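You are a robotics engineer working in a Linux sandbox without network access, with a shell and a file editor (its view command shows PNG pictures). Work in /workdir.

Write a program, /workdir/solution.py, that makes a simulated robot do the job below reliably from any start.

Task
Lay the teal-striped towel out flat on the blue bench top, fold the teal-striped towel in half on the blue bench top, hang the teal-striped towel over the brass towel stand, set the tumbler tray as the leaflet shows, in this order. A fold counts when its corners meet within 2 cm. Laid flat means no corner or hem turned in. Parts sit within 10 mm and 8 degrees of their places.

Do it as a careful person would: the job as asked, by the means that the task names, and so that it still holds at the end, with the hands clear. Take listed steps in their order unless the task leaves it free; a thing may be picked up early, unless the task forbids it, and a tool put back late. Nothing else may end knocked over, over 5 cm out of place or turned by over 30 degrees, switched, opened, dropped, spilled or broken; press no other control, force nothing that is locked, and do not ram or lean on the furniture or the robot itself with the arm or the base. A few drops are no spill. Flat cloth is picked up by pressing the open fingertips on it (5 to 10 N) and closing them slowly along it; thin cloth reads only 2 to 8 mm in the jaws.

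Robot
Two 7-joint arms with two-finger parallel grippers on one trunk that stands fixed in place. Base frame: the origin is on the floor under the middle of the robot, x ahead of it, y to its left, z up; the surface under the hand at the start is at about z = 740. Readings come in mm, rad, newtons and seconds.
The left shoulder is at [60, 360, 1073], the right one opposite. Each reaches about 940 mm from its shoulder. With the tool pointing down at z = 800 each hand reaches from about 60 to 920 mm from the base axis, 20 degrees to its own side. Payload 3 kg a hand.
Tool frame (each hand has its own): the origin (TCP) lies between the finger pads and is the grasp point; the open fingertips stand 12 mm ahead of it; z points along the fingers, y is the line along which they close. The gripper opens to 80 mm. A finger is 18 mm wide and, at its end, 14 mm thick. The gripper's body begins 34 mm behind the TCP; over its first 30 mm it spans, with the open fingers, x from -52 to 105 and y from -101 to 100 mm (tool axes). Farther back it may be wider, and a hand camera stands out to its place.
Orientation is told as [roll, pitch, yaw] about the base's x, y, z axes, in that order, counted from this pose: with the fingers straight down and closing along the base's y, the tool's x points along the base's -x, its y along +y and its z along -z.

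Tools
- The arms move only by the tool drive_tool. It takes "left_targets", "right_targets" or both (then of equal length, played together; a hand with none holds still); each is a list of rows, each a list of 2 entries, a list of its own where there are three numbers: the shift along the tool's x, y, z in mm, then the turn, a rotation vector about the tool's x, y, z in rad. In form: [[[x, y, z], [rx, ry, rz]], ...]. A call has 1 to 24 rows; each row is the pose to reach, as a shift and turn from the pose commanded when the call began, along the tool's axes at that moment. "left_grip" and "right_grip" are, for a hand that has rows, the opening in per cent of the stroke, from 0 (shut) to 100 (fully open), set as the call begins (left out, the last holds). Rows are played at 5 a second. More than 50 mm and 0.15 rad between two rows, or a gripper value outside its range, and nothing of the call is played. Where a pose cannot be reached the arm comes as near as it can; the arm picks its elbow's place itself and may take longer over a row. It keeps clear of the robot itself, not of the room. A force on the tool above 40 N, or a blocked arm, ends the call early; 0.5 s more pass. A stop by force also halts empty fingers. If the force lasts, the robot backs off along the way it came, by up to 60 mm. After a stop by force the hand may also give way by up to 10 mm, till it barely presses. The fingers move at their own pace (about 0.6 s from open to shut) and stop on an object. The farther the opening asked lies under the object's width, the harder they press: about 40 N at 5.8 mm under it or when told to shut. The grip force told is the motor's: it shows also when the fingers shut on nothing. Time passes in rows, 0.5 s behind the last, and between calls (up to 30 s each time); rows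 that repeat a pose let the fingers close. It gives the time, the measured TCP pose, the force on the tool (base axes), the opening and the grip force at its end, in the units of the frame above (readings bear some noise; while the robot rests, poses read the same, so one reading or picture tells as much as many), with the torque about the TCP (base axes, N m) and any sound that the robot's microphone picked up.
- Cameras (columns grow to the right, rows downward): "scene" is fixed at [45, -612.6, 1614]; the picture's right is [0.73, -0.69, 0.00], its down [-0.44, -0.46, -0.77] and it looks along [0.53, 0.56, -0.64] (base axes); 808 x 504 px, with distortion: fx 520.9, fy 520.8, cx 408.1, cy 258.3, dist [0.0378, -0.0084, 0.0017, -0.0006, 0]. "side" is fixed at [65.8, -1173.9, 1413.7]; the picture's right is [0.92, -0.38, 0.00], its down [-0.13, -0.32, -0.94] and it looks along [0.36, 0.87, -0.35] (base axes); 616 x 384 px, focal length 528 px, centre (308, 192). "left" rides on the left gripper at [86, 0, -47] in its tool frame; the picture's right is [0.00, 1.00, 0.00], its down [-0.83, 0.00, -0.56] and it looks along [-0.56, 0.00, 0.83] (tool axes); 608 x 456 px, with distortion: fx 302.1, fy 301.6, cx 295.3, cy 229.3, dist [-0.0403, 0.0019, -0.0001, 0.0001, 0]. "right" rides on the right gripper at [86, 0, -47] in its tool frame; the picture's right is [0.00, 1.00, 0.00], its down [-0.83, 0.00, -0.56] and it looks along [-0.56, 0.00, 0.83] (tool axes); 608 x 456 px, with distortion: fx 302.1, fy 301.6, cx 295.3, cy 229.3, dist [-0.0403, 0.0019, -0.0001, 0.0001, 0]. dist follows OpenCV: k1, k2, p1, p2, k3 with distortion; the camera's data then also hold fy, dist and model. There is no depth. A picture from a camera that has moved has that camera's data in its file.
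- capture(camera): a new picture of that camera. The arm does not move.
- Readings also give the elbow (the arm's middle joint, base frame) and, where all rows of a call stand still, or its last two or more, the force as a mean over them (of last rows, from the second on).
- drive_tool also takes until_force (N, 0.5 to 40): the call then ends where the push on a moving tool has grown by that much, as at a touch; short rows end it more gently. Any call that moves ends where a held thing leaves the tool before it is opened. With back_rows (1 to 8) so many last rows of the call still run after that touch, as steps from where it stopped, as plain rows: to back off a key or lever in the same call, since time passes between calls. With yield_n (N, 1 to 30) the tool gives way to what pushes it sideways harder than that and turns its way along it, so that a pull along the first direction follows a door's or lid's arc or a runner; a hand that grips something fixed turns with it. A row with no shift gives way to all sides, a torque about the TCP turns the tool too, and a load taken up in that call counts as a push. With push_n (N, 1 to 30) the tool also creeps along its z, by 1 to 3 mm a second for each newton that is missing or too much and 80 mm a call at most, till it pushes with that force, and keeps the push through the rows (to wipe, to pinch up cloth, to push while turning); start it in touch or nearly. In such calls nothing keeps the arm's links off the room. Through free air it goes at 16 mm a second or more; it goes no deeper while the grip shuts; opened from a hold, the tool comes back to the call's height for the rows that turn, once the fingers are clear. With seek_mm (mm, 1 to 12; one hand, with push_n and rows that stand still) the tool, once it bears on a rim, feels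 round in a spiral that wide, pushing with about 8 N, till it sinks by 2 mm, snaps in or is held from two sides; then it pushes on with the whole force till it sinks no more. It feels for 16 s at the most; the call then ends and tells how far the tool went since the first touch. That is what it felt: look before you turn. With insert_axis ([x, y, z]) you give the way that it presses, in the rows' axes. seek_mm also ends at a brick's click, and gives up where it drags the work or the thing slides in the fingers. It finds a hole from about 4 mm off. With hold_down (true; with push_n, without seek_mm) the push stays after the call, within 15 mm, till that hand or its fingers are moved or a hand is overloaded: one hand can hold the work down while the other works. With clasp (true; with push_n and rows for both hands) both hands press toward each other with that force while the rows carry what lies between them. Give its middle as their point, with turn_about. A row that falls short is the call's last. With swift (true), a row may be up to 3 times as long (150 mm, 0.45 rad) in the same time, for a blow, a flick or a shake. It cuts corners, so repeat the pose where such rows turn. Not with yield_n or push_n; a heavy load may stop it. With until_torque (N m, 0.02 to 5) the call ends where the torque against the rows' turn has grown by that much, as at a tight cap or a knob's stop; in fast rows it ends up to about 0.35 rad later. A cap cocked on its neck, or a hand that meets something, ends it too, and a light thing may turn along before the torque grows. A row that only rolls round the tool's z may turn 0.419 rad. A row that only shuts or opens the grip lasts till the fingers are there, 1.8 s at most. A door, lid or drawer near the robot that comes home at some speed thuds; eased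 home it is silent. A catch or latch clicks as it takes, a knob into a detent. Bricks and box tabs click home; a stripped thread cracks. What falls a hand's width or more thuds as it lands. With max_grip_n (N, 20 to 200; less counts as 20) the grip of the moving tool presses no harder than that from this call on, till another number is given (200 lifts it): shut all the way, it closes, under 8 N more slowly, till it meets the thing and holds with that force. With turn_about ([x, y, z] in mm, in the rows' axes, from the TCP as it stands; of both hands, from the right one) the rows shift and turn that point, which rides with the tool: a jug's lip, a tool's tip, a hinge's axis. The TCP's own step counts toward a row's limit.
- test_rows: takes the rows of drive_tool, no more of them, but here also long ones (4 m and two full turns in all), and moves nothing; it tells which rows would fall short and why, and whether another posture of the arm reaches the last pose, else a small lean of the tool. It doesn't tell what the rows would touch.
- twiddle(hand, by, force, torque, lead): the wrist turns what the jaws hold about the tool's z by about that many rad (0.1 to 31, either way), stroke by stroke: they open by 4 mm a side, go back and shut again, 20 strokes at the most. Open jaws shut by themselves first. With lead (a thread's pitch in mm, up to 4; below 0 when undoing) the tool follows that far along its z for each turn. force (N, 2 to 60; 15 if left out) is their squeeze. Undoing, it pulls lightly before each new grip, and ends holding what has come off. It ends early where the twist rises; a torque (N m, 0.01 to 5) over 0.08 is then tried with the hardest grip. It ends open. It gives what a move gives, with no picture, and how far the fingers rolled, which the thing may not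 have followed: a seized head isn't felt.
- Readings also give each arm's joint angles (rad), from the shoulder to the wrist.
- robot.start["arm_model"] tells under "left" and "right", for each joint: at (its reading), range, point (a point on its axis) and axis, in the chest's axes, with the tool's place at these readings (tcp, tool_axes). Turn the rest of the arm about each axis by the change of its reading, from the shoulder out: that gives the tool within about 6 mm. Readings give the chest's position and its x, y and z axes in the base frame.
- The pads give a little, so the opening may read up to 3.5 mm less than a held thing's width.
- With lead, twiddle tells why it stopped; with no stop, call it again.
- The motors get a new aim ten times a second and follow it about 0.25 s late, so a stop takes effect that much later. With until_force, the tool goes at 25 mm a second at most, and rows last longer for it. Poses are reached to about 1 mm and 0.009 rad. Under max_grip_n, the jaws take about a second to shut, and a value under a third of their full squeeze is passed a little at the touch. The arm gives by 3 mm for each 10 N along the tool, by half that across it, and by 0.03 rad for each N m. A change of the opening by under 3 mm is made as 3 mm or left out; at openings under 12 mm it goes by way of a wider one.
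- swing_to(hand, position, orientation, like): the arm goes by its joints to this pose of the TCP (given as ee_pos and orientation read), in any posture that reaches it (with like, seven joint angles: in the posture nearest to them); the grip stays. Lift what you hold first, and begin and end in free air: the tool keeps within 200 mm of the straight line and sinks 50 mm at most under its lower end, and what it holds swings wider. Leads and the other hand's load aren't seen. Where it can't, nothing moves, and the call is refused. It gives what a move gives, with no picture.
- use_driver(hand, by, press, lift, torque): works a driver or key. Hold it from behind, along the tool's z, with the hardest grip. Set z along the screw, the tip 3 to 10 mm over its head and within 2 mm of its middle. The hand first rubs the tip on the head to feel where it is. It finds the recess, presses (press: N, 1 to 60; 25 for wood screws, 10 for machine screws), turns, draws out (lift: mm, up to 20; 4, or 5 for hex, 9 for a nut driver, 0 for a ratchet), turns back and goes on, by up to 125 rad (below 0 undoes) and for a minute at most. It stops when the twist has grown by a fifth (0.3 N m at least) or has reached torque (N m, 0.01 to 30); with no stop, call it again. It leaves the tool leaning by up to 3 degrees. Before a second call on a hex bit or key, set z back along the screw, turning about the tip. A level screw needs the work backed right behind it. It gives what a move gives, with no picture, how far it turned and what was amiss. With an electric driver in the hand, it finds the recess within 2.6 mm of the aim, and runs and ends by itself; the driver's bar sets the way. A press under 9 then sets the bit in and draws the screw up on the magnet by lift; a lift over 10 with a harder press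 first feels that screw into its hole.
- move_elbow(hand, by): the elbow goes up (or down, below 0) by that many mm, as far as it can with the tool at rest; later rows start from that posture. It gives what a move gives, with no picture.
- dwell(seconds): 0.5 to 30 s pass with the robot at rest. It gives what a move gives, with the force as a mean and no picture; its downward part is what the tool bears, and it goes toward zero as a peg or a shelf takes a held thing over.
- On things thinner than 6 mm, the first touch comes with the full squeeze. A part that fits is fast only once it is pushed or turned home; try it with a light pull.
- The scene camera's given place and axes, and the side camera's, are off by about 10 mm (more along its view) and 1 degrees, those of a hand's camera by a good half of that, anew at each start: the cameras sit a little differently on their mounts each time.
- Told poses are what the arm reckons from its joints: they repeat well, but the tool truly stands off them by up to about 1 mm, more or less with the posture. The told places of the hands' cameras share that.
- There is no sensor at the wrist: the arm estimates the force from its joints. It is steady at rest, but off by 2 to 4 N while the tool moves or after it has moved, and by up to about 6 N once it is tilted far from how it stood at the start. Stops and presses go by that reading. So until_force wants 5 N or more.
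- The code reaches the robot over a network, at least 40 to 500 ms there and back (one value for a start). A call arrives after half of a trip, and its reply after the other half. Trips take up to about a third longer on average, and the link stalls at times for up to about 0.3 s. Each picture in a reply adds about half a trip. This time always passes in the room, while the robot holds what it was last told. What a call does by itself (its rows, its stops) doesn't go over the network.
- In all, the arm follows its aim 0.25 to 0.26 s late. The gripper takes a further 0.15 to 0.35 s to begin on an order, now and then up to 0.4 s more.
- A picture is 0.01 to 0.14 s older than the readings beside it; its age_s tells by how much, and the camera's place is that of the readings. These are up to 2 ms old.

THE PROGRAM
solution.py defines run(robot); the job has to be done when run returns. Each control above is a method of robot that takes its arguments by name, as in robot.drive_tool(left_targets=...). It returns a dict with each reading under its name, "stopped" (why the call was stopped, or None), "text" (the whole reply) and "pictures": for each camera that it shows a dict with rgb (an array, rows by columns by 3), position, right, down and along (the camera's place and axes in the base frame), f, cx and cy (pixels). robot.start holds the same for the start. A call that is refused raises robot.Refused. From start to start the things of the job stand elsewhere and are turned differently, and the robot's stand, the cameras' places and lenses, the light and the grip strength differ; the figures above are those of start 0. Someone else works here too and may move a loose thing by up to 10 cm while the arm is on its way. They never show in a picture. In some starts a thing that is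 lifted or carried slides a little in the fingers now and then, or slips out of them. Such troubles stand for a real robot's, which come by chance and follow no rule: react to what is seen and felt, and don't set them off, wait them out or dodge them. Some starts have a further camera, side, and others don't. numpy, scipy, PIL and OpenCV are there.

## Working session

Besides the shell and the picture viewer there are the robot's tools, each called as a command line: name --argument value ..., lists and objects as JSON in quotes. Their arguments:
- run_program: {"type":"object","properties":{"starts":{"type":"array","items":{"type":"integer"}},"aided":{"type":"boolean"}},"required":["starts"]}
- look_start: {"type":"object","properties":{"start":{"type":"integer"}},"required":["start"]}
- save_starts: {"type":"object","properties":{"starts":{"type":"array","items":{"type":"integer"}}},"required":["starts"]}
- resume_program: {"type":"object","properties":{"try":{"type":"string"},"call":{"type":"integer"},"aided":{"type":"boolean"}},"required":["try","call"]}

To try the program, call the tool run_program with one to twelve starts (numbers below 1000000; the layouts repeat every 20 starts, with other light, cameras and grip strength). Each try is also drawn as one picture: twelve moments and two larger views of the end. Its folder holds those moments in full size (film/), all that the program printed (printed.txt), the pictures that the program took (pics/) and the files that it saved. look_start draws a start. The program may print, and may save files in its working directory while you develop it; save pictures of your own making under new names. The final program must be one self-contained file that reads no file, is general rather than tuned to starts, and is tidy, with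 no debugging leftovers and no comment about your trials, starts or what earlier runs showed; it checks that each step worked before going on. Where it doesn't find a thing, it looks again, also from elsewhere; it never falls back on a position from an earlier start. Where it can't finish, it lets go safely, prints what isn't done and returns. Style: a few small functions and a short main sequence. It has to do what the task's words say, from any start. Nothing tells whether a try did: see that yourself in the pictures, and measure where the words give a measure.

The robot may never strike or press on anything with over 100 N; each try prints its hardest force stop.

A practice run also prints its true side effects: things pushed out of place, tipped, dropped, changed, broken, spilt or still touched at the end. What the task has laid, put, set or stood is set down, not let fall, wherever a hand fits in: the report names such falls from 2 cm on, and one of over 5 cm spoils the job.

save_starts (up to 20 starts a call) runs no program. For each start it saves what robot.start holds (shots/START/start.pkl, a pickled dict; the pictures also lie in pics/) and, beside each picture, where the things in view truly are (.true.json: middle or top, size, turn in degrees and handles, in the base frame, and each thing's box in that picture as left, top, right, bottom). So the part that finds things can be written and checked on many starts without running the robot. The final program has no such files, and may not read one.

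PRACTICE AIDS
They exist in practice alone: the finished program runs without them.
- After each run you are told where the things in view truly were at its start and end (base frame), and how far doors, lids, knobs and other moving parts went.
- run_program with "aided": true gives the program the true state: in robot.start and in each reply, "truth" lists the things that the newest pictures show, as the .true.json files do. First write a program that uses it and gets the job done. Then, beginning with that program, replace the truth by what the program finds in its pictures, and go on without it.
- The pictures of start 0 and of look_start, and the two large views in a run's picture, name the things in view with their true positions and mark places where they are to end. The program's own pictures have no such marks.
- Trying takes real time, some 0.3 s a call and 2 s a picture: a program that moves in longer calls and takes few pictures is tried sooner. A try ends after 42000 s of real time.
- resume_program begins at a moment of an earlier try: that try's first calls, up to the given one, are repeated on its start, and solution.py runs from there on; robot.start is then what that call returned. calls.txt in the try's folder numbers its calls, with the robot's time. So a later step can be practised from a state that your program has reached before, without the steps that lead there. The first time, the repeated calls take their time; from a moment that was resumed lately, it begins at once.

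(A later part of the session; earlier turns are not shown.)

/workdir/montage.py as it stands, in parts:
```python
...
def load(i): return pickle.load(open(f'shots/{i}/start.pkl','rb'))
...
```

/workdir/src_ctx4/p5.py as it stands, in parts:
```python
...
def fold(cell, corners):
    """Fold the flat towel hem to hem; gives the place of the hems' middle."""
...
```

```bash
cd /workdir && cp solution_cand_15.py solution.py; python3 - <<'E'
import json,numpy as np,pickle
np.set_printoptions(precision=0,suppress=True,linewidth=200)
print(pickle.load(open('runs/124_start1421/fold.pkl','rb'))['places'])
for l in open('runs/125_start1421/joints.txt'):
    d=json.loads(l)
    if d['t']<360: print(d['t'],d['n'][:5],d['where'][-30:],np.array(d['left'][1]),np.degrees(d['left'][2]),np.array(d['left'][3]),np.round(d['left'][0],1).tolist(),[o[-12:] for o in d['odd'][:1]])
E
cat tmp/arm.py
```

```text
{'leaflet': array([ 798., -126.,   -2.]), 'stand': array([610., 409.,  -0.]), 'tray': array([ 480., -163.,   85.]), 'rack': array([ 719., -203.,   19.]), 'green': array([ 741., -303.,    0.]), 'brown': array([ 657., -333.,    0.])}
251.3 drive  [ 729.  455. 1115.] [  -0.    7. -175.] [ 229.  407. 1349.] [-0.4, 0.3, 0.3, 1.6, -0.1, 1.1, -3.1] []
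252.9 drive open_and_rise>grip [ 730.  455. 1114.] [   0.    7. -175.] [ 230.  408. 1348.] [-0.4, 0.3, 0.3, 1.6, -0.1, 1.1, -3.1] []
254.4 drive open_and_rise [ 724.  455. 1194.] [   0.    7. -175.] [ 224.  404. 1352.] [-0.4, 0.3, 0.3, 1.4, -0.1, 1.3, -3.1] []
256.1 drive open_and_rise>grip [ 724.  456. 1194.] [   0.    7. -175.] [ 225.  404. 1352.] [-0.4, 0.3, 0.3, 1.4, -0.1, 1.3, -3.1] []
257.8 drive open_and_rise [ 724.  456. 1194.] [   0.    7. -175.] [ 225.  404. 1352.] [-0.4, 0.3, 0.3, 1.4, -0.1, 1.3, -3.1] []
262.6 drive flat_step>overview>park>go [ 724.  455. 1194.] [   0.    7. -175.] [ 225.  404. 1351.] [-0.4, 0.3, 0.3, 1.4, -0.1, 1.3, -3.1] []
265.9 drive flat_step>overview>go [ 588.  277. 1163.] [  0.   8. -87.] [ 117.  339. 1394.] [-0.2, -0.1, 0.4, 1.9, -0.1, 1.3, -1.3] []
268.9 drive flat_step>overview>go [ 452.  100. 1134.] [-0.  9.  0.] [  54.  306. 1395.] [-0.2, -0.2, 0.7, 2.1, 0.2, 1.4, 0.4] []
271.0 drive _diagonal>take_any_end>park>go [ 452.  100. 1134.] [-0.  9. -0.] [  54.  306. 1395.] [-0.2, -0.2, 0.7, 2.1, 0.2, 1.4, 0.4] []
275.4 drive diagonal>take_any_end>pinch>go [423. 533. 858.] [  0.   0. -95.] [ 142.  397. 1387.] [-0.2, 0.0, -0.2, 2.7, 0.0, 0.4, -2.1] []
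279.0 drive diagonal>take_any_end>pinch>go [412. 518. 856.] [  0.  -0. -43.] [ 133.  393. 1390.] [-0.3, -0.0, -0.1, 2.8, 0.0, 0.4, -1.2] []
280.5 drive diagonal>take_any_end>pinch>go [421. 529. 856.] [ -0.   0. -46.] [ 142.  397. 1387.] [-0.3, 0.0, -0.1, 2.7, 0.0, 0.4, -1.3] []
282.0 drive diagonal>take_any_end>pinch>go [420. 527. 856.] [  0.   0. -50.] [ 140.  396. 1387.] [-0.3, 0.0, -0.1, 2.7, 0.0, 0.4, -1.3] []
283.4 drive _end>pinch>close_on>touch_down [419. 528. 795.] [  0.   0. -50.] [ 201.  419. 1362.] [-0.4, 0.2, -0.1, 2.7, 0.1, 0.2, -1.4] []
286.4 drive _end>pinch>close_on>touch_down [411. 533. 784.] [  0.  -0. -50.] [ 207.  426. 1357.] [-0.4, 0.3, -0.0, 2.7, 0.1, 0.2, -1.4] [', up to 42 N']
287.6 drive _diagonal>take_any_end>park>go [411. 533. 784.] [  0.  -0. -50.] [ 208.  426. 1357.] [-0.4, 0.3, -0.0, 2.7, 0.1, 0.2, -1.4] ['so far: 35 N']
289.6 drive l>take_any_end>pinch>go>unwind [ 410.  533. 1080.] [  0.  -0. -50.] [ -16.  339. 1390.] [-0.4, -0.5, -0.1, 2.5, -0.0, 1.1, -1.3] ['so far: 35 N']
291.7 swing _any_end>pinch>go>unwind>swing [ 420.  450. 1120.] [  0.   0. -32.] [ -58.  444. 1366.] [0.3, -0.7, -0.5, 2.5, -0.3, 1.3, -0.5] ['so far: 35 N']
293.4 drive _diagonal>take_any_end>park>go [ 420.  450. 1120.] [  0.   0. -32.] [ -59.  444. 1365.] [0.3, -0.7, -0.5, 2.5, -0.3, 1.3, -0.5] ['so far: 35 N']
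294.2 drive l>take_any_end>pinch>go>unwind [ 420.  450. 1120.] [  0.   0. -32.] [ -59.  444. 1365.] [0.3, -0.7, -0.5, 2.5, -0.3, 1.3, -0.5] ['so far: 35 N']
295.8 swing _any_end>pinch>go>unwind>swing [ 420.  450. 1120.] [  0.   0. -32.] [ -59.  444. 1365.] [0.3, -0.7, -0.5, 2.5, -0.3, 1.3, -0.5] ['so far: 35 N']
297.1 drive _diagonal>take_any_end>park>go [ 420.  450. 1120.] [  0.   0. -32.] [ -59.  444. 1365.] [0.3, -0.7, -0.5, 2.5, -0.3, 1.3, -0.5] ['so far: 35 N']
297.9 drive l>take_any_end>pinch>go>unwind [ 420.  450. 1120.] [  0.   0. -32.] [ -59.  444. 1365.] [0.3, -0.7, -0.5, 2.5, -0.3, 1.3, -0.5] ['so far: 35 N']
298.8 swing _any_end>pinch>go>unwind>swing [ 420.  450. 1120.] [  0.   0. -32.] [ -59.  444. 1365.] [0.3, -0.7, -0.5, 2.5, -0.3, 1.3, -0.5] ['so far: 35 N']
300.1 drive any_end>fetch>overview>park>go [ 420.  450. 1120.] [  0.   0. -32.] [ -59.  444. 1365.] [0.3, -0.7, -0.5, 2.5, -0.3, 1.3, -0.5] ['so far: 35 N']
302.0 drive take_any_end>fetch>overview>go [ 492.  409. 1134.] [-0.  9. -0.] [  49.  397. 1397.] [0.3, -0.3, -0.4, 2.2, -0.1, 1.4, -0.0] ['so far: 35 N']
304.5 drive _any_end>fetch>slide>go>unwind [ 492.  409. 1134.] [-0.  9. -0.] [  49.  397. 1397.] [0.3, -0.3, -0.4, 2.2, -0.1, 1.4, -0.0] ['so far: 35 N']
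306.1 swing nd>fetch>slide>go>unwind>swing [ 420.  450. 1120.] [  0.   0. -32.] [ -59.  444. 1365.] [0.3, -0.7, -0.5, 2.5, -0.3, 1.3, -0.5] ['so far: 35 N']
310.8 dwell let_go [ 420.  450. 1120.] [  0.   0. -32.] [ -59.  444. 1365.] [0.3, -0.7, -0.5, 2.5, -0.3, 1.3, -0.5] ['so far: 35 N']
312.0 drive flat_step>overview>park>go [ 420.  450. 1120.] [  0.   0. -32.] [ -59.  444. 1365.] [0.3, -0.7, -0.5, 2.5, -0.3, 1.3, -0.5] ['so far: 35 N']
314.4 drive flat_step>overview>go [ 418.  512. 1136.] [-0. 16. -0.] [  10.  411. 1392.] [0.2, -0.4, -0.5, 2.2, -0.2, 1.6, -0.2] ['so far: 35 N']
316.5 drive _diagonal>take_any_end>park>go [ 419.  512. 1136.] [-0. 16. -0.] [  11.  410. 1392.] [0.2, -0.4, -0.5, 2.2, -0.2, 1.6, -0.2] ['so far: 35 N']
320.2 drive diagonal>take_any_end>pinch>go [466. 505. 845.] [ 0. 30. 43.] [ 244.  379. 1342.] [0.1, 0.4, -0.5, 2.2, 0.4, 1.1, 0.1] ['so far: 35 N']
321.5 drive _end>pinch>close_on>touch_down [450. 489. 792.] [ 0. 30. 50.] [ 266.  378. 1326.] [0.1, 0.4, -0.5, 2.3, 0.5, 1.0, 0.1] ['so far: 35 N']
324.6 drive _end>pinch>close_on>touch_down [443. 483. 771.] [-1. 29. 50.] [ 274.  376. 1319.] [0.1, 0.5, -0.4, 2.3, 0.6, 0.9, 0.0] [', up to 43 N']
325.8 drive _diagonal>take_any_end>park>go [443. 483. 771.] [-1. 29. 50.] [ 274.  376. 1319.] [0.1, 0.5, -0.4, 2.3, 0.6, 0.9, 0.0] ['g, up to 5 N']
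328.9 drive diagonal>take_any_end>pinch>go [442. 540. 856.] [-0. 10. -4.] [ 178.  386. 1376.] [0.2, 0.1, -0.6, 2.5, -0.0, 0.6, -0.5] ['so far: 40 N']
333.2 drive diagonal>take_any_end>pinch>go [419. 533. 856.] [  0.   0. -45.] [ 143.  392. 1387.] [0.4, 0.0, -0.8, 2.7, 0.0, 0.4, -1.3] ['so far: 40 N']
337.5 drive diagonal>take_any_end>pinch>go [420. 534. 856.] [-0. -0. 11.] [ 145.  393. 1387.] [0.2, 0.0, -0.6, 2.7, 0.1, 0.4, -0.3] ['so far: 40 N']
341.5 drive diagonal>take_any_end>pinch>go [422. 537. 856.] [  0.   0. -32.] [ 148.  390. 1386.] [0.4, 0.0, -0.8, 2.7, 0.1, 0.4, -1.1] ['so far: 40 N']
343.9 drive _end>pinch>close_on>touch_down [424. 537. 817.] [  0.  -0. -30.] [ 203.  365. 1367.] [0.3, 0.2, -0.7, 2.7, 0.5, 0.3, -1.3] [' up to 108 N']
345.1 drive _diagonal>take_any_end>park>go [423. 537. 817.] [  0.  -0. -30.] [ 203.  366. 1367.] [0.3, 0.2, -0.7, 2.7, 0.5, 0.3, -1.3] ['so far: 40 N']
347.1 drive l>take_any_end>pinch>go>unwind [ 423.  537. 1080.] [  0.  -1. -30.] [ -39.  435. 1375.] [0.2, -0.6, -0.6, 2.5, -0.4, 1.1, -0.7] ['so far: 40 N']
348.2 swing _any_end>pinch>go>unwind>swing [ 420.  450. 1121.] [  0.   0. -32.] [ -59.  444. 1365.] [0.3, -0.7, -0.5, 2.5, -0.3, 1.3, -0.5] ['so far: 40 N']
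349.4 drive _diagonal>take_any_end>park>go [ 420.  450. 1120.] [ -0.  -0. -32.] [ -58.  444. 1365.] [0.3, -0.7, -0.5, 2.5, -0.3, 1.3, -0.5] ['so far: 40 N']
350.3 drive l>take_any_end>pinch>go>unwind [ 420.  450. 1120.] [ -0.  -0. -32.] [ -58.  444. 1365.] [0.3, -0.7, -0.5, 2.5, -0.3, 1.3, -0.5] ['so far: 40 N']
351.1 swing _any_end>pinch>go>unwind>swing [ 420.  450. 1120.] [ -0.  -0. -32.] [ -58.  444. 1365.] [0.3, -0.7, -0.5, 2.5, -0.3, 1.3, -0.5] ['so far: 40 N']
352.3 drive any_end>fetch>overview>park>go [ 420.  450. 1120.] [ -0.  -0. -32.] [ -58.  444. 1365.] [0.3, -0.7, -0.5, 2.5, -0.3, 1.3, -0.5] ['so far: 40 N']
354.8 drive take_any_end>fetch>overview>go [ 540.  409. 1137.] [ 0. 16.  0.] [ 122.  374. 1393.] [0.4, -0.1, -0.4, 1.9, -0.1, 1.6, -0.1] ['so far: 40 N']
357.3 drive _any_end>fetch>slide>go>unwind [ 540.  408. 1136.] [ 0. 16.  0.] [ 122.  374. 1393.] [0.4, -0.1, -0.4, 1.9, -0.1, 1.5, -0.1] ['so far: 40 N']
359.1 swing nd>fetch>slide>go>unwind>swing [ 420.  451. 1120.] [  0.   0. -33.] [ -59.  443. 1366.] [0.3, -0.7, -0.5, 2.5, -0.3, 1.3, -0.5] ['so far: 40 N']
exec(open('/workdir/tmp/rv.py').read())
AM=pickle.load(open('/workdir/shots/1/start.pkl','rb'))['arm_model']
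def fk(h,q):
    m=AM[h]; P=np.array(m['point']+[m['tcp']]); A=np.array(m['axis'])
    for i in range(7):
        R=Rotation.from_rotvec(A[i]/np.linalg.norm(A[i])*(q[i]-m['at'][i])).as_matrix()
        P[i+1:]=(P[i+1:]-P[i])@R.T+P[i]; A[i+1:]=A[i+1:]@R.T
    return P+[0,0,1073],A
def rows(pattern='109_*'):
    for f in sorted(glob.glob(f'/workdir/runs/{pattern}/joints.txt')):
        run=f.split('/')[-2]; last={}
        for l in open(f):
            d=json.loads(l)
            for h in HANDS:
                q,p,o,e=d[h]
                if h in last and np.abs(np.subtract(q,last[h])).max()<0.01: continue
                last[h]=q
                yield run,d['t'],d['where'],h,q,np.r_[p,np.degrees(o)]
def old(h,pose):
    axes=axes_of(pose); flange=pose[:3]-207*axes[:,2]
    inward=np.cross(axes[:,2],np.cross(SHOULDER[h]-flange,axes[:,2]))
    return flange+88*inward/np.linalg.norm(inward)
def nrm(v): return v/np.linalg.norm(v)
def new(h,pose,n=3):
    z=axes_of(pose)[:,2]; flange=pose[:3]-207*z; aim=SHOULDER[h]
    for _ in range(n+1):
        wrist=flange+88*nrm(np.cross(z,np.cross(aim-flange,z)))
        d=SHOULDER[h]-wrist; L=np.linalg.norm(d); d=d/L
        a=np.arccos(np.clip((L*L+393**2-327**2)/(2*L*393),-1,1))+np.radians(12.1)
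        up=nrm(np.cross(d,np.cross([0,0,1],d)))
        aim=wrist+384*(np.cos(a)*d+np.sin(a)*up)
    return wrist,aim
def wrists(h,pose,swivels=(-25,0,25)):
    z=axes_of(pose)[:,2]; flange=pose[:3]-207*z; out=[]
    for s in swivels:
        wrist=flange
        for _ in range(4):
            d=SHOULDER[h]-wrist; L=np.linalg.norm(d); d=d/L
            a=np.arccos(np.clip((L*L+393**2-327**2)/(2*L*393),-1,1))+np.radians(12.1)
            up=Rotation.from_rotvec(d*np.radians(s)).apply(nrm(np.cross(d,np.cross([0,0,1],d))))
            f=(np.cos(a)*d+np.sin(a)*up)
            inward=nrm(np.cross(z,np.cross(wrist+384*f-flange,z)))
            wrist=flange+88*inward
        out.append((wrist,f,-SIDE[h]*np.cross(z,inward)))
    return out
def true_wrist(h,q):
    P,A=fk(h,q); return P[4],A[4]*SIDE[h],-SIDE[h]*A[5]
def room(pts,w,f,b):
    balls=[(w,60),(w+75*b,60),(w+75*b+80*f,50),(w+40*b+160*f,60),(w+240*f,60)]
    return np.array([np.linalg.norm(pts-c,axis=1).min()-r for c,r in balls])
```

View /workdir/runs/125_start1421/film.png

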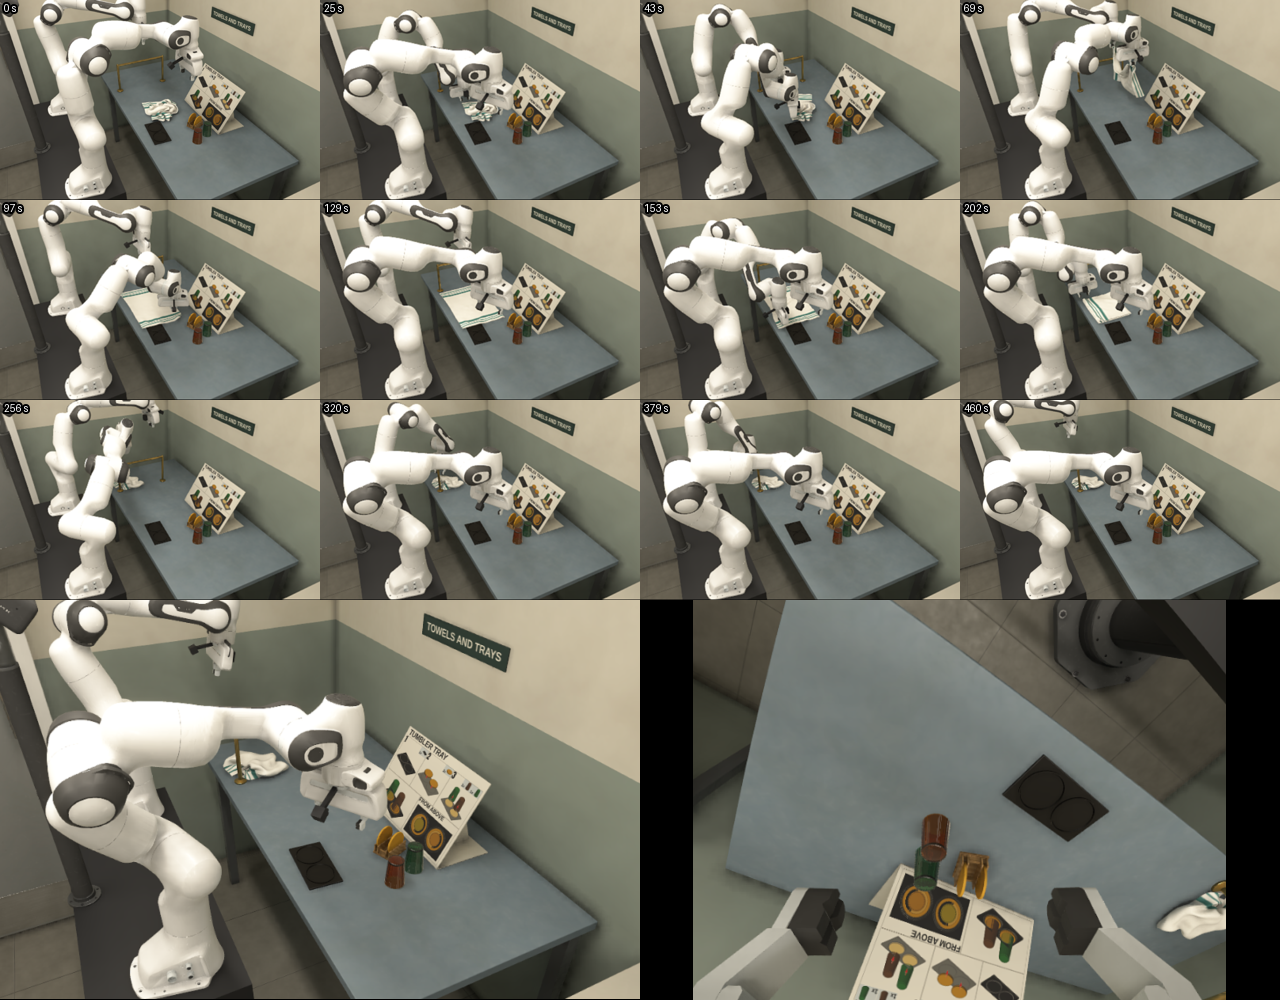

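```bash
cd /workdir && wc -l src/p*.py && cat make.sh && cat src/p1.py src/p2.py
```

```text
  444 src/p1.py
  234 src/p2.py
  100 src/p3.py
  508 src/p4.py
  235 src/p5.py
  201 src/p6.py
   86 src/p7.py
 1808 total
#!/bin/bash
# make.sh [dev tail files...]; without arguments: the final program
cd /workdir
if [ $# = 0 ]; then cat src/p[1-9].py | grep -v '^ *\(DEBUG\|FAILED\|CHECKPOINT\)(' > solution.py; else cat src/p[1-9].py "$@" > solution.py; fi
python3 -m pyflakes solution.py 2>/dev/null; python3 -c "import ast;ast.parse(open('solution.py').read())"; wc -l solution.py
"""Lay a towel flat, fold it, hang it over its stand, then set the tumbler tray.

Lengths are in mm and angles in degrees, in the base frame. A hand's pose is
[x, y, z, roll, pitch, yaw]; the place of a thing on the bench is [x, y, yaw].
"""
import itertools
from collections import namedtuple
from contextlib import suppress

import cv2
import numpy as np
from scipy.ndimage import maximum_filter1d
from scipy.optimize import least_squares
from scipy.spatial.distance import cdist
from scipy.spatial.transform import Rotation

HANDS = ("left", "right")
SIDE, OTHER = {"left": 1, "right": -1}, {"left": "right", "right": "left"}
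SHOULDER = {"left": np.array([60, 360, 1073]), "right": np.array([60, -360, 1073])}
UPPER_ARM, FOREARM = 327, 393
MID_YAW = {"left": -65, "right": 65}       # middle of each wrist's travel
CAMERA = np.array([86, 0, -47])            # hand camera in the tool frame
CAMERA_TILT = 34                           # between its view and the fingers

BENCH = 740
CLOTH = BENCH + 4
TOWEL_LENGTH, TOWEL_WIDTH = 480, 298
INSET = 20                                 # a corner is pinched this far inside both edges
CREASE_INSET = 42                          # the folded towel is pinched this far from its crease
RAIL, RAIL_LENGTH = BENCH + 213, 360
LEAFLET_SLOPE, LEAFLET_HEIGHT = np.tan(np.radians(30)), 262
TRAY_FLOOR, RING_OFFSET = BENCH + 6, 47    # the rings lie this far from the tray's middle
MAT_RADIUS, MAT_TOP = 38, TRAY_FLOOR + 6
MAT_CENTRE, SLOTS = BENCH + 44, (22, -22)  # where the mats stand in their rack
GLASS_HEIGHT = 85


class Setback(Exception):
    """A step did not come out as it should."""


class OutOfReach(Setback):
    """An arm cannot get where it is needed."""


# ------------------------------------------------------------------ geometry

def unit(yaw):
    return np.array([np.cos(np.radians(yaw)), np.sin(np.radians(yaw))])


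def bearing(vector):
    return np.degrees(np.arctan2(vector[1], vector[0]))


def apart(first, second):
    """The distance between two spots, places or poses as seen from above."""
    return np.hypot(first[0] - second[0], first[1] - second[1])


def wrap(angle, middle=0, period=360):
    return (angle - middle + period / 2) % period - period / 2 + middle


def ramp(value, low, high):
    return np.clip((value - low) / (high - low), 0, 1)


def lattice(*ticks):
    return np.array(list(itertools.product(*ticks)), float)


def rod(start, end, count):
    return np.linspace(start, end, count)


def ring(radius, z, angles=range(0, 360, 20)):
    return np.array([[*(radius * unit(angle)), z] for angle in angles])


def put(points, places):
    """Points of a thing's own frame in the base frame, for one place or many."""
    x, y, yaw = np.moveaxis(np.asarray(places, float)[..., None], -2, 0)
    u, v, z = np.asarray(points, float).T
    cos, sin = np.cos(np.radians(yaw)), np.sin(np.radians(yaw))
    return np.stack(np.broadcast_arrays(x + u * cos - v * sin, y + u * sin + v * cos, z), -1)


def axes_of(pose):
    turn = Rotation.from_euler("xyz", np.asarray(pose)[..., 3:], degrees=True)
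    return turn.as_matrix() @ np.diag([-1, 1, -1])


def hand_pose(xy, z, yaw, pitch=0, roll=0):
    return np.array([xy[0], xy[1], z, roll, pitch, yaw], float)


def shifted(pose, dx=0, dy=0, dz=0):
    return np.add(pose, [dx, dy, dz, 0, 0, 0])


def backed_off(pose, distance):
    return shifted(pose, *(-distance * axes_of(pose)[:, 2]))


def viewpoint(xy, distance, yaw=0, tilt=5, aside=0):
    """The hand's pose from which its camera sees a spot of the bench, `tilt` off the vertical
    and `aside` off the picture's middle, away from the fingers."""
    pose = hand_pose(xy, BENCH, yaw, CAMERA_TILT - aside - tilt)
    ahead, across = unit(CAMERA_TILT - aside)
    return shifted(pose, *(-axes_of(pose) @ (CAMERA + distance * np.array([-across, 0, ahead]))))


# ------------------------------------------------------------------ pictures

class View:
    """A hand camera's picture, with the correction of that camera's mount."""

    def __init__(self, picture, mount=np.zeros(6)):
        told = np.column_stack([picture[key] for key in ("right", "down", "along")])
        self.origin = picture["position"] + told @ mount[3:]
        self.axes = told @ Rotation.from_rotvec(mount[:3]).as_matrix()
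        self.lens = np.array([[picture["f"], 0, picture["cx"]],
                              [0, picture.get("fy", picture["f"]), picture["cy"]], [0, 0, 1]])
        self.dist = np.array(picture.get("dist", np.zeros(5)), float)
        self.rgb = np.asarray(picture["rgb"])
        self.maps = {}

    def pixels(self, points):
        x, y, z = np.moveaxis((points - self.origin) @ self.axes, -1, 0)
        x, y = x / np.maximum(z, 1), y / np.maximum(z, 1)
        r2 = np.minimum(x * x + y * y, 3)
        gain = 1 + self.dist[0] * r2 + self.dist[1] * r2 * r2
        return np.stack([x * gain, y * gain], -1) * np.diag(self.lens)[:2] + self.lens[:2, 2]

    def rays(self, pixels):
        """Unit directions in the camera's own axes."""
        flat = cv2.undistortPoints(pixels.reshape(-1, 1, 2), self.lens, self.dist)[:, 0]
        rays = np.column_stack([flat, np.ones(len(flat))])
        return rays / np.linalg.norm(rays, axis=1, keepdims=True)

    def read(self, image, points):
        """The image's values where the points appear; NaN outside the picture."""
        pixels = self.pixels(points).astype(np.float32).reshape(-1, 2)
        rows = np.resize(pixels, (len(pixels) // 1000 + 1, 1000, 2))
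        values = cv2.remap(image, rows, None, cv2.INTER_LINEAR, borderValue=(np.nan,) * 3)
        return values.reshape(-1, *image.shape[2:])[:len(pixels)].reshape(
            points.shape[:-1] + image.shape[2:])

    def logs(self):
        return np.log(cv2.GaussianBlur(self.rgb.astype(np.float32), (0, 0), 0.7) + 2)

    def classify(self, tint, pose, opening):
        """Rate each pixel from 0 to 1 for each material, by its colour against the bench's."""
        logs = self.logs()
        red, blue = (logs[..., c] - logs[..., 1] - tint[c] for c in (0, 2))
        bench = ramp(np.hypot(red, blue), 0.09, 0.04)
        light = logs[..., 1] - np.median(logs[..., 1][bench >= min(1, bench.max())])
        white = ramp(light + 1.5 * np.clip(red - blue, 0, 0.2), 0.35, 0.55) * ramp(blue, -0.35, -0.25)
        glare = ramp(logs[..., 1], np.log(240), np.log(252)) * ramp(blue, -0.35, -0.25)
        teal = ramp(red - 0.8 * blue, -0.05, -0.25) * ramp(logs[..., 0], np.log(245), np.log(215))
        darker = cv2.morphologyEx(logs[..., 0], cv2.MORPH_BLACKHAT, np.ones((41, 41)))
        warm = ramp(red, 0.12, 0.22) * ramp(blue, -0.25, -0.4)
        mat = warm * ramp(blue, -0.65, -0.95)
        tray = ramp(red, 0.03, 0.07) * ramp(red - blue, 0.45, 0.35) * ramp(light, 0.3, 0.1)
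        maps = {"bench": bench * ramp(light, 0.5, 0.35), "teal": teal, "warm": warm,
                "stripe": ramp(red - 0.8 * blue, 0.12, -0.05) * ramp(darker, 0.03, 0.15),
                "striped": cv2.dilate(teal, np.ones((21, 21))),
                "cloth": np.minimum(white + glare + teal, 1),
                "brass": warm * ramp(red, 0.45, 0.35),
                "green": ramp(blue, -0.08, -0.2) * ramp(red, 0.04, -0.04) * (1 - teal),
                "brown": ramp(red, 0.15, 0.35) * ramp(red + blue, -0.12, 0.02),
                "mat": mat, "tray": tray, "tray or mat": np.maximum(tray, mat)}
        hidden = np.zeros(light.shape, np.float32)
        for side in (1, -1):
            finger = [[x, side * (opening / 2 + y), z] for x in (-12, 12)
                      for y, z in ((-4, 14), (17, 14), (-4, -12), (17, -4), (8, -34), (46, -34))]
            outline = self.pixels(pose[:3] + finger @ axes_of(pose).T).astype(np.int32)
            cv2.fillConvexPoly(hidden, cv2.convexHull(outline), np.nan)
        self.maps = {name: (cv2.GaussianBlur(image, (0, 0), 0.7) + hidden).astype(np.float32)
                     for name, image in maps.items()}
        return self


def bench_tint(views):
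    """Log colour of the bench against its green: the bluest wide area in one camera's pictures."""
    spots = lattice(range(250, 900, 10), range(-600, 500, 10), [BENCH])
    colours = np.concatenate([view.read(view.logs(), spots) for view in views])
    colours = (colours - colours[:, 1:2])[~np.isnan(colours[:, 0])]
    blueness = colours[:, 2] - colours[:, 0]
    return np.median(colours[abs(blueness - np.percentile(blueness, 85)) < 0.06], axis=0)


def match_features(views):
    """Features seen in two views: the two views' numbers and the ray in each."""
    found = []
    for view in views:
        grey = cv2.cvtColor(view.rgb, cv2.COLOR_RGB2GRAY)
        keys, looks = cv2.SIFT_create(1200, contrastThreshold=0.015).detectAndCompute(grey, None)
        found.append((view.rays(cv2.KeyPoint_convert(keys) - 0.25), looks))
    pairs = [(i, j, found[i][0][best.queryIdx], found[j][0][best.trainIdx])
             for i, j in itertools.combinations(range(len(views)), 2)
             for best, second in cv2.BFMatcher().knnMatch(found[i][1], found[j][1], k=2)
             if best.distance < 0.8 * second.distance]
    return [np.array(column) for column in zip(*pairs)]


def calibrate(shots):
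    """The mounts that make the matched rays of (hand, picture) shots meet, and where they meet."""
    first, second, ray_a, ray_b = match_features([View(picture) for _, picture in shots])
    spread = np.tile(np.repeat([0.01, 7], 3), 2)

    def meet(guess):
        mounts = dict(zip(HANDS, (guess * spread).reshape(2, 6)))
        views = [View(picture, mounts[hand]) for hand, picture in shots]
        axes, origins = np.array([v.axes for v in views]), np.array([v.origin for v in views])
        a, b = np.einsum("nij,nj->ni", axes[first], ray_a), np.einsum("nij,nj->ni", axes[second], ray_b)
        base, normal = origins[second] - origins[first], np.cross(a, b)
        size = np.linalg.norm(normal, axis=1)
        s, t = ((np.cross(base, ray) * normal).sum(1) / size ** 2 for ray in (b, a))
        miss = views[0].lens[0, 0] * (base * normal).sum(1) / size / np.hypot(s, t)
        sound = (size > 0.1) & (np.minimum(s, t) > 200) & (np.minimum(s, t) < 1600)
        return miss, sound, origins[first] + a * s[:, None], mounts

    guess = np.zeros(12)
    for gate, scale in ((15, 3), (4, 0.5), (1.5, 0.5)):
        miss, sound = meet(guess)[:2]
        keep = sound & (abs(miss) < gate)
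        guess = least_squares(lambda g: np.r_[meet(g)[0][keep] / scale, g], guess, loss="soft_l1").x
    points, mounts = meet(guess)[2:]
    return mounts, points[keep]


# ------------------------------------------------------------ finding things

# A model has a landmark, which must show its material, and cues: each is a material,
# points of the thing that show it and points beside the thing that do not.
Model = namedtuple("Model", "material landmark cues")
Match = namedtuple("Match", "place score")


def glass_radius(from_mouth):
    return np.interp(from_mouth, [0, GLASS_HEIGHT], [29.5, 23.7])


def glass_points(margin=0):
    return np.concatenate([ring(glass_radius(z) + margin, BENCH + z) for z in (2, 42, 84)])


def glass_model(colour):
    return Model(colour, [0, 0, BENCH + 42], [(colour, glass_points(-3), None)])


def outline_cue(colour, silhouette):
    return colour, np.r_[silhouette(-2), silhouette(-6)], np.r_[silhouette(2), silhouette(6)]


def standing_model(colour, z):
    """The outline of a glass that stands mouth down at a height, seen along its x."""
    def silhouette(margin):
        sides = [ring(glass_radius(up) + margin, z + up, (-90, 90)) for up in range(25, 80, 10)]
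        return np.concatenate([ring(glass_radius(85) + margin, z + 85, range(-90, 91, 10)), *sides])
    return Model(colour, [0, 0, z + 85], [outline_cue(colour, silhouette)])


def lying_model(colour):
    """The outline of a glass that lies with its mouth toward its x, seen from above."""
    def silhouette(margin):
        sides = [[GLASS_HEIGHT / 2 - up, side * (glass_radius(up) + margin), BENCH + glass_radius(up)]
                 for up in range(5, 85, 5) for side in (1, -1)]
        ends = lattice(np.array([1, -1]) * (GLASS_HEIGHT / 2 + 2 * margin), range(-18, 19, 6), [BENCH + 27])
        return np.r_[sides, ends]
    return Model(colour, [0, 0, BENCH + 27], [outline_cue(colour, silhouette)])


def mat_arcs(slots, *radii):
    return np.array([[r * c, slot, MAT_CENTRE + r * s] for slot in slots for r in radii
                     for c, s in map(unit, range(0, 181, 18))]).reshape(-1, 3)


def rack_model(slots):
    return Model("warm", [0, 0, BENCH + 20], [("mat", mat_arcs(slots, 27, 31, 35), mat_arcs(slots, 39, 43))])


def rim_model():
    """A standing mat, seen edge on."""
    return Model("mat", [0, 0, MAT_CENTRE + 36], [("mat", mat_arcs((-2, 0, 2), 36), mat_arcs((-7, -5, 5, 7), 36))])


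def mat_model(z):
    return Model("mat", [0, 0, z], [("mat", np.r_[ring(31, z), ring(35, z)], np.r_[ring(39, z), ring(43, z)])])


def outline(half_x, half_y, z, count=10):
    corners = [[half_x * i, half_y * j, z] for i, j in ((1, 1), (-1, 1), (-1, -1), (1, -1), (1, 1))]
    return np.concatenate([rod(a, b, count) for a, b in zip(corners, corners[1:])])


def tray_model():
    def rims(z, *margins):
        return np.concatenate([outline(100 + m, 53 + m, z) for m in margins])
    return Model("tray or mat", [0, 0, TRAY_FLOOR], [("tray", rims(BENCH + 7, -2, -8), rims(BENCH + 4, 3, 9))])


def stand_points(count):
    ends = [[-RAIL_LENGTH / 2, 0, RAIL], [RAIL_LENGTH / 2, 0, RAIL]]
    return np.concatenate([rod(*ends, count)] + [rod(end, [*end[:2], BENCH + 5], count) for end in ends])


def stand_model():
    skin = np.concatenate([stand_points(10) + offset for offset in 4 * np.r_[np.eye(3), -np.eye(3)]])
    return Model("brass", [0, 0, RAIL], [("brass", skin, None)])


def patch(side, along, across=(3, 9, 16), z=CLOTH):
    """Points of the towel, given from a corner along its long edge and across, in the frame
    of that corner's pinch point: x runs in along the long edge, the hem toward y * side."""
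    return (lattice(along, across, [z]) - [INSET, INSET, 0]) * [1, side, 1]


def stripe_cue(side, across):
    return "stripe", patch(side, (19, 22, 42, 63, 73), across), patch(side, (5, 11, 29, 35, 51), across)


def edge_cues(side, size=1, z=CLOTH):
    along, across = size * np.array([6, 14, 24, 34, 46]), size * np.array([4, 9, 14])
    return [("cloth", patch(side, (4, 9), across, z), patch(side, (-4, -9), across, z)),
< truncated lines 342-379 >
...SE_INSET - INSET, -4 * side, 0])
    cues = [(material, on - deeper, off - deeper) for material, on, off in edge_cues(side, 2.2, CLOTH + 6)]
    return Model("cloth", [0, 0, CLOTH + 8], cues)


def shown(views, material, points):
    """How much each point looks like a material, as a mean over the views that see it."""
    values = np.array([view.read(view.maps[material], points) for view in views])
    seen = ~np.isnan(values)
    return np.where(seen, values, 0).sum(0) / np.maximum(seen.sum(0), min(len(views), 2))


def score(views, cues, places):
    """From 0 to 1; every cue has to fit for a high score."""
    def level(material, points):
        return 0 if points is None else shown(views, material, put(points, places)).mean(-1)
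    contrasts = [level(material, on) - level(material, off) for material, on, off in cues]
    return (np.mean(contrasts, axis=0) + np.min(contrasts, axis=0)) / 2


def refine(views, cues, place, turn):
    steps = lattice((0, -1, 1), (0, -1, 1), (0, -1, 1)) * [3, 3, turn]
    for shrink in 0.85 ** np.arange(16):
        trials = place + steps * shrink
        scores = score(views, cues, trials)
        place = trials[scores.argmax()]
    return Match(place, scores.max())


def search(views, model, spots, yaws=(0,), count=1):
    """The best matches of a model whose landmark is at one of the spots, best first."""
    there = shown(views, model.material, np.column_stack([spots, np.full(len(spots), model.landmark[2])]))
    spots = spots[np.argsort(-there)[:min((there > 0.4).sum(), 2500)]]
    if not len(spots):
        return [Match(np.zeros(3), 0)]
    places = [np.column_stack([spots - put([model.landmark], [0, 0, yaw])[0, :2], np.full(len(spots), yaw)])
              for yaw in yaws]
    scores = np.concatenate([score(views, model.cues, part) for part in places])
    places, matches = np.concatenate(places), []
    for _ in range(count):
        place = places[scores.argmax()]
        matches.append(refine(views, model.cues, place, np.ptp(yaws) / len(yaws) / 2))
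        scores[np.linalg.norm(places[:, :2] - place[:2], axis=1) < 50] = -1
    return sorted(matches, key=lambda match: -match.score)


def around(xy, span, step=3):
    ticks = np.arange(-span, span + 1, step)
    return lattice(ticks, ticks) + xy[:2]


def locate(views, model, guess, span, turn=0):
    """The best match within `span` and `turn` of a guessed place."""
    landmark = put([model.landmark], guess)[0]
    return search(views, model, around(landmark, span), guess[2] + np.linspace(-turn, turn, turn // 4 + 1))[0]


def find_front(views):
    """x of the bench's front edge."""
    xs = np.arange(120, 620, 2)
    spots = lattice(xs, range(-550, 400, 10), [BENCH]).reshape(len(xs), -1, 3)
    blue = np.median(shown(views, "bench", spots), axis=1)
    return xs[np.argmax(blue > 0.3)]


def find_leaflet(points, front):
    """The middle of the leaflet's lower edge with the way it faces, and its half width."""
    points = points[(points[:, 0] > front + 280) & (abs(points[:, 2] - BENCH - 140) < 125)]
    best = np.zeros(len(points), bool)
    for yaw in np.arange(-40, 40, 0.5):
        depth = points[:, :2] @ unit(yaw) - (points[:, 2] - BENCH) * LEAFLET_SLOPE
        near = abs(depth[:, None] - depth[::5]) < 4
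        on = near[:, near.sum(0).argmax()]
        if on.sum() > best.sum():
            best, facing, distance = on, yaw, np.median(depth[on])
    if best.sum() < 30:
        raise Setback("the leaflet was not found")
    low, high = np.percentile(points[best, :2] @ unit(facing + 90), [1, 99])
    middle = distance * unit(facing) + (low + high) / 2 * unit(facing + 90)
    return np.array([*middle, facing]), (high - low) / 2 + 30


# ------------------------------------------------------------------ the robot

def hand_boxes(opening):
    """Boxes in the tool frame round the fingers, their links, body, camera, handle and wrist."""
    half = opening / 2
    return np.array([[[-10, -half - 15, -10], [10, half + 15, 12]],
                     [[-12, -half - 35, -34], [12, half + 35, -10]],
                     [[-52, -101, -110], [35, 101, -34]],
                     [[35, -22, -72], [108, 22, -30]],
                     [[-92, -25, -150], [0, 25, -100]],
                     [[-60, -60, -270], [60, 60, -110]]])


def gripper_points(pose):
    """Points of a gripper's body and camera."""
    points = np.concatenate([lattice(*np.linspace(*box, 4).T) for box in hand_boxes(0)[2:4]])
    return pose[:3] + points @ axes_of(pose).T


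PARKED = {hand: hand_pose([420, 450 * SIDE[hand]], BENCH + 380, MID_YAW[hand] / 2) for hand in HANDS}
EASY_POSTURE = [0, -0.3, 0, 2.2, 0, 1.4, 0]
LOAD = np.array([[-34, -34, -72], [34, 34, 22]])      # round a mat or glass in the fingers


def box_distance(points, low, high):
    """From each point to a box; below zero inside it."""
    beyond = np.maximum(low - points, points - high)
    return np.linalg.norm(np.maximum(beyond, 0), axis=-1) + np.minimum(beyond.max(-1), 0)


def wrist_spots(hand, poses):
    """The wrist lies off the hand's axis, toward the forearm. Gives where that is if the forearm
    comes straight from the shoulder, and where if it comes from a raised elbow."""
    along = axes_of(poses)[..., 2]
    wrist = flange = poses[:, :3] - 207 * along

    def toward(points):
        across = np.cross(along, np.cross(points - flange, along))
        return flange + 88 * across / np.linalg.norm(across, axis=1, keepdims=True)
    for _ in range(4):
        back = (SHOULDER[hand] - wrist).T
        span = np.linalg.norm(back, axis=0)
        bend = np.arccos(np.minimum((span ** 2 + FOREARM ** 2 - UPPER_ARM ** 2) / (2 * FOREARM * span), 1))
        level, up = FOREARM * unit(np.degrees(np.arcsin(back[2] / span) + bend) + 12)
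        wrist = toward(wrist + np.column_stack([*level * unit(bearing(back)), up]))
    return toward(SHOULDER[hand]), wrist


def between(waypoints, step=45, turn=7.5):
    """Poses that lead through the waypoints, for one hand or for both, in small enough steps."""
    poses = []
    for start, end in zip(waypoints, waypoints[1:]):
        change = (end - start).reshape(-1, 6)
        count = max(np.linalg.norm(change[:, :3], axis=1).max() / step, abs(change[:, 3:]).sum(1).max() / turn)
        poses.extend(np.linspace(start, end, int(np.ceil(count)) + 1)[1:])
    return np.array(poses or waypoints[-1:])


def rows_from(start, poses):
    axes = axes_of(start)
    turns = Rotation.from_matrix(axes.T @ axes_of(poses)).as_rotvec()
    return np.stack([(poses[:, :3] - start[:3]) @ axes, turns], 1).tolist()


class Cell:
    """The robot, with what it has found out about its cameras and the bench."""

    def __init__(self, robot):
        self.robot, self.state = robot, dict(robot.start)
        self.mounts, self.tints = {}, {}
        self.shapes = {name: thing.shape for name, thing in THINGS.items()}
        self.shapes["mat"] = ring(MAT_RADIUS, BENCH + 6)
        self.places, self.bodies = {}, {}
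        self.front, self.towel, self.lower_corners = None, None, None
        self.load, self.taken_at, self.pinching = None, None, set()
        self.setbacks, self.touch_ups, self.lifts = 0, 0, []

    def pose(self, hand):
        roll, pitch, yaw = np.degrees(self.state[hand + "_orientation"])
        return np.array([*self.state[hand + "_ee_pos"], roll, pitch, wrap(yaw, MID_YAW[hand])])

    def poses(self, names=HANDS):
        return np.array([self.pose(hand) for hand in names])

    def width(self, hand):
        return self.state[hand + "_width"]

    def picture(self, hand):
        return self.robot.capture(camera=hand)["pictures"][hand]

    def look(self, hand):
        view = View(self.picture(hand), self.mounts[hand])
        return view.classify(self.tints[hand], self.pose(hand), self.width(hand))

    def note(self, name, place):
        self.places[name], self.bodies[name] = place, put(self.shapes[name], place)

    def obstacles(self, without=()):
        return np.concatenate([body for name, body in self.bodies.items() if name not in without])

    def clearance(self, hand, poses, opening, without=()):
        """The least room that the hand and its load have at any of these poses: from the things
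        on the bench, from the other gripper and from the pose where the elbow is fully bent."""
        points, boxes, poses = self.obstacles(without), hand_boxes(opening), np.reshape(poses, (-1, 6))
        wrists = wrist_spots(hand, poses)
        least = min(60, cdist(points, np.concatenate(wrists)).min() - 85,
                    (cdist([SHOULDER[hand]], wrists[0]).min() - 195) / 2)
        if "gripper" not in without:
            points = np.r_[points, gripper_points(self.pose(OTHER[hand]))]
        for pose, axes in zip(poses, axes_of(poses)):
            near = points[np.linalg.norm(points - pose[:3], axis=1) < 340] - pose[:3]
            least = box_distance((near @ axes)[:, None], boxes[:, 0], boxes[:, 1]).min(initial=least)
            if self.load and hand == "right" and self.width(hand) < 65:   # not a mat that is held flat
                least = box_distance(near, *LOAD).min(initial=least)
        return least

    def reaches(self, paths):
        """Whether the hands can follow these waypoints from where they are."""
        poses = between([self.poses(paths), *np.stack(list(paths.values()), 1)], step=1000, turn=100)
        return "short" not in self.robot.test_rows(**self.rows(paths, poses))["text"]

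    def rows(self, names, poses):
        return {hand + "_targets": rows_from(self.pose(hand), poses[:, i]) for i, hand in enumerate(names)}

    def move(self, paths, opening=None, step=45, hold=0, **options):
        """Lead hands through their waypoints, {hand: poses}; tells whether a touch ended it."""
        poses = between([self.poses(paths), *np.stack(list(paths.values()), 1)], step)
        poses = np.concatenate([poses, poses[-1:].repeat(hold, 0)])
        if opening is not None:
            options.update({hand + "_grip": opening / 0.8 for hand in paths})
        for part in np.array_split(poses, -(-len(poses) // 22)):
            catch_up = between([self.poses(paths), part[0]], 48, 8)
            if len(catch_up) > 3:
                break
            self.state.update(self.robot.drive_tool(**self.rows(paths, np.r_[catch_up, part[1:]]), **options))
            stopped = self.state["stopped"]
            if stopped and "until_force" in options and ("as was asked" in stopped or "its limit" in stopped):
                return True
            if stopped:
                raise Setback(stopped)
        missed = np.linalg.norm((self.poses(paths) - poses[-1])[:, :3], axis=1).max()
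        if missed > 10 and "push_n" not in options:
            raise OutOfReach("an arm did not reach its pose")
        return False

    def grip(self, hand, opening, hold=2, **options):
        self.move({hand: [self.pose(hand)]}, opening, hold=hold, **options)

    def route(self, hand, poses):
        """The lowest clear way to the first of these poses from which the arm can follow the rest."""
        start, goal = self.pose(hand), poses[0]

        def via(pose, height, out=0):
            radial = pose[:2] - SHOULDER[hand][:2]
            outward = max(out - np.linalg.norm(radial), 0) * unit(bearing(radial))
            return shifted(pose, *outward, max(height - pose[2], 0))
        middle = (start + goal) / 2
        routes = [[via(start, height, out), via(middle, height, 1.1 * out), via(goal, height, out), goal]
                  for height in (BENCH + 50, BENCH + 180, BENCH + 260, BENCH + 340) for out in (0, 360)]
        opening = self.width(hand)
        ends = max(self.clearance(hand, [start, goal], opening) - 2, -5)
        rooms = np.array([self.clearance(hand, between([start, *route], 25), opening) for route in routes])
        order = np.argsort(-np.minimum(rooms, min(25, ends)), kind="stable")
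        return next((routes[i] for i in order[rooms[order] >= min(5, ends)][:3]
                     if self.reaches({hand: routes[i] + list(poses[1:])})), None)

    def swing(self, hand, pose):
        """Go to a pose by the joints, into the arm's easy posture."""
        with suppress(self.robot.Refused):
            self.state.update(self.robot.swing_to(hand=hand, position=pose[:3].tolist(), like=EASY_POSTURE,
                                                  orientation=np.radians(pose[3:]).tolist()))

    def raise_elbow(self, hand):
        """Bring back an elbow that has swung out sideways, with the hand at rest."""
        elbow, tool = (self.state[hand + part] - SHOULDER[hand] for part in ("_elbow", "_ee_pos"))
        if abs(elbow[:2] @ unit(bearing(tool) + 90)) > 110:
            with suppress(self.robot.Refused):
                self.state.update(self.robot.move_elbow(hand=hand, by=300))

    def relax(self, hand):
        """Untwist the upper arm of a free hand."""
        if abs(self.state[hand + "_joint angles"][2]) > 0.7:
            self.swing(hand, self.pose(hand))

    def unwind(self, hand):
        """Raise the hand, if need be by a swing, and park the arm in its easy posture."""
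        pose = self.pose(hand)
        height = max(pose[2], BENCH + 340)
        with suppress(Setback):
            self.move({hand: [shifted(pose, dz=height - pose[2])]})
        if BENCH + 90 < self.pose(hand)[2] < BENCH + 200:
            self.swing(hand, hand_pose(pose, height, pose[5]))
        if self.pose(hand)[2] > BENCH + 200:
            self.swing(hand, PARKED[hand])

    def go(self, hand, ways, opening, what, without=(), enough=15):
        """Of several lists of waypoints, take the first that has room and is in reach, and travel
        to its beginning. If the arm's posture is in the way, unwind it and try once more."""
        routes = {}

        def usable(way):
            routes[hand] = self.route(hand, way)
            return routes[hand]
        for last in (False, True):
            try:
                way = choose(ways, lambda way: self.clearance(hand, between(way, 25), opening, without),
                             usable, what, enough)
                self.move({hand: routes[hand]}, None if self.load and hand == "right" else opening)
                return way
            except OutOfReach:
                if last:
                    raise
                self.unwind(hand)

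    def park(self, hand):
        self.go(hand, [[PARKED[hand]]], 80, "park")
        self.relax(hand)


def choose(options, room, usable, what, enough=15, least=3):
    """The first usable option with enough room; failing that, the usable one with the most."""
    tight = []
    for option in options:
        space = room(option)
        if space >= enough and usable(option):
            return option
        if least <= space < enough:
            tight.append((-space, len(tight), option))
    for _, _, option in sorted(tight):
        if usable(option):
            return option
    raise OutOfReach("there is no room to " + what)
```

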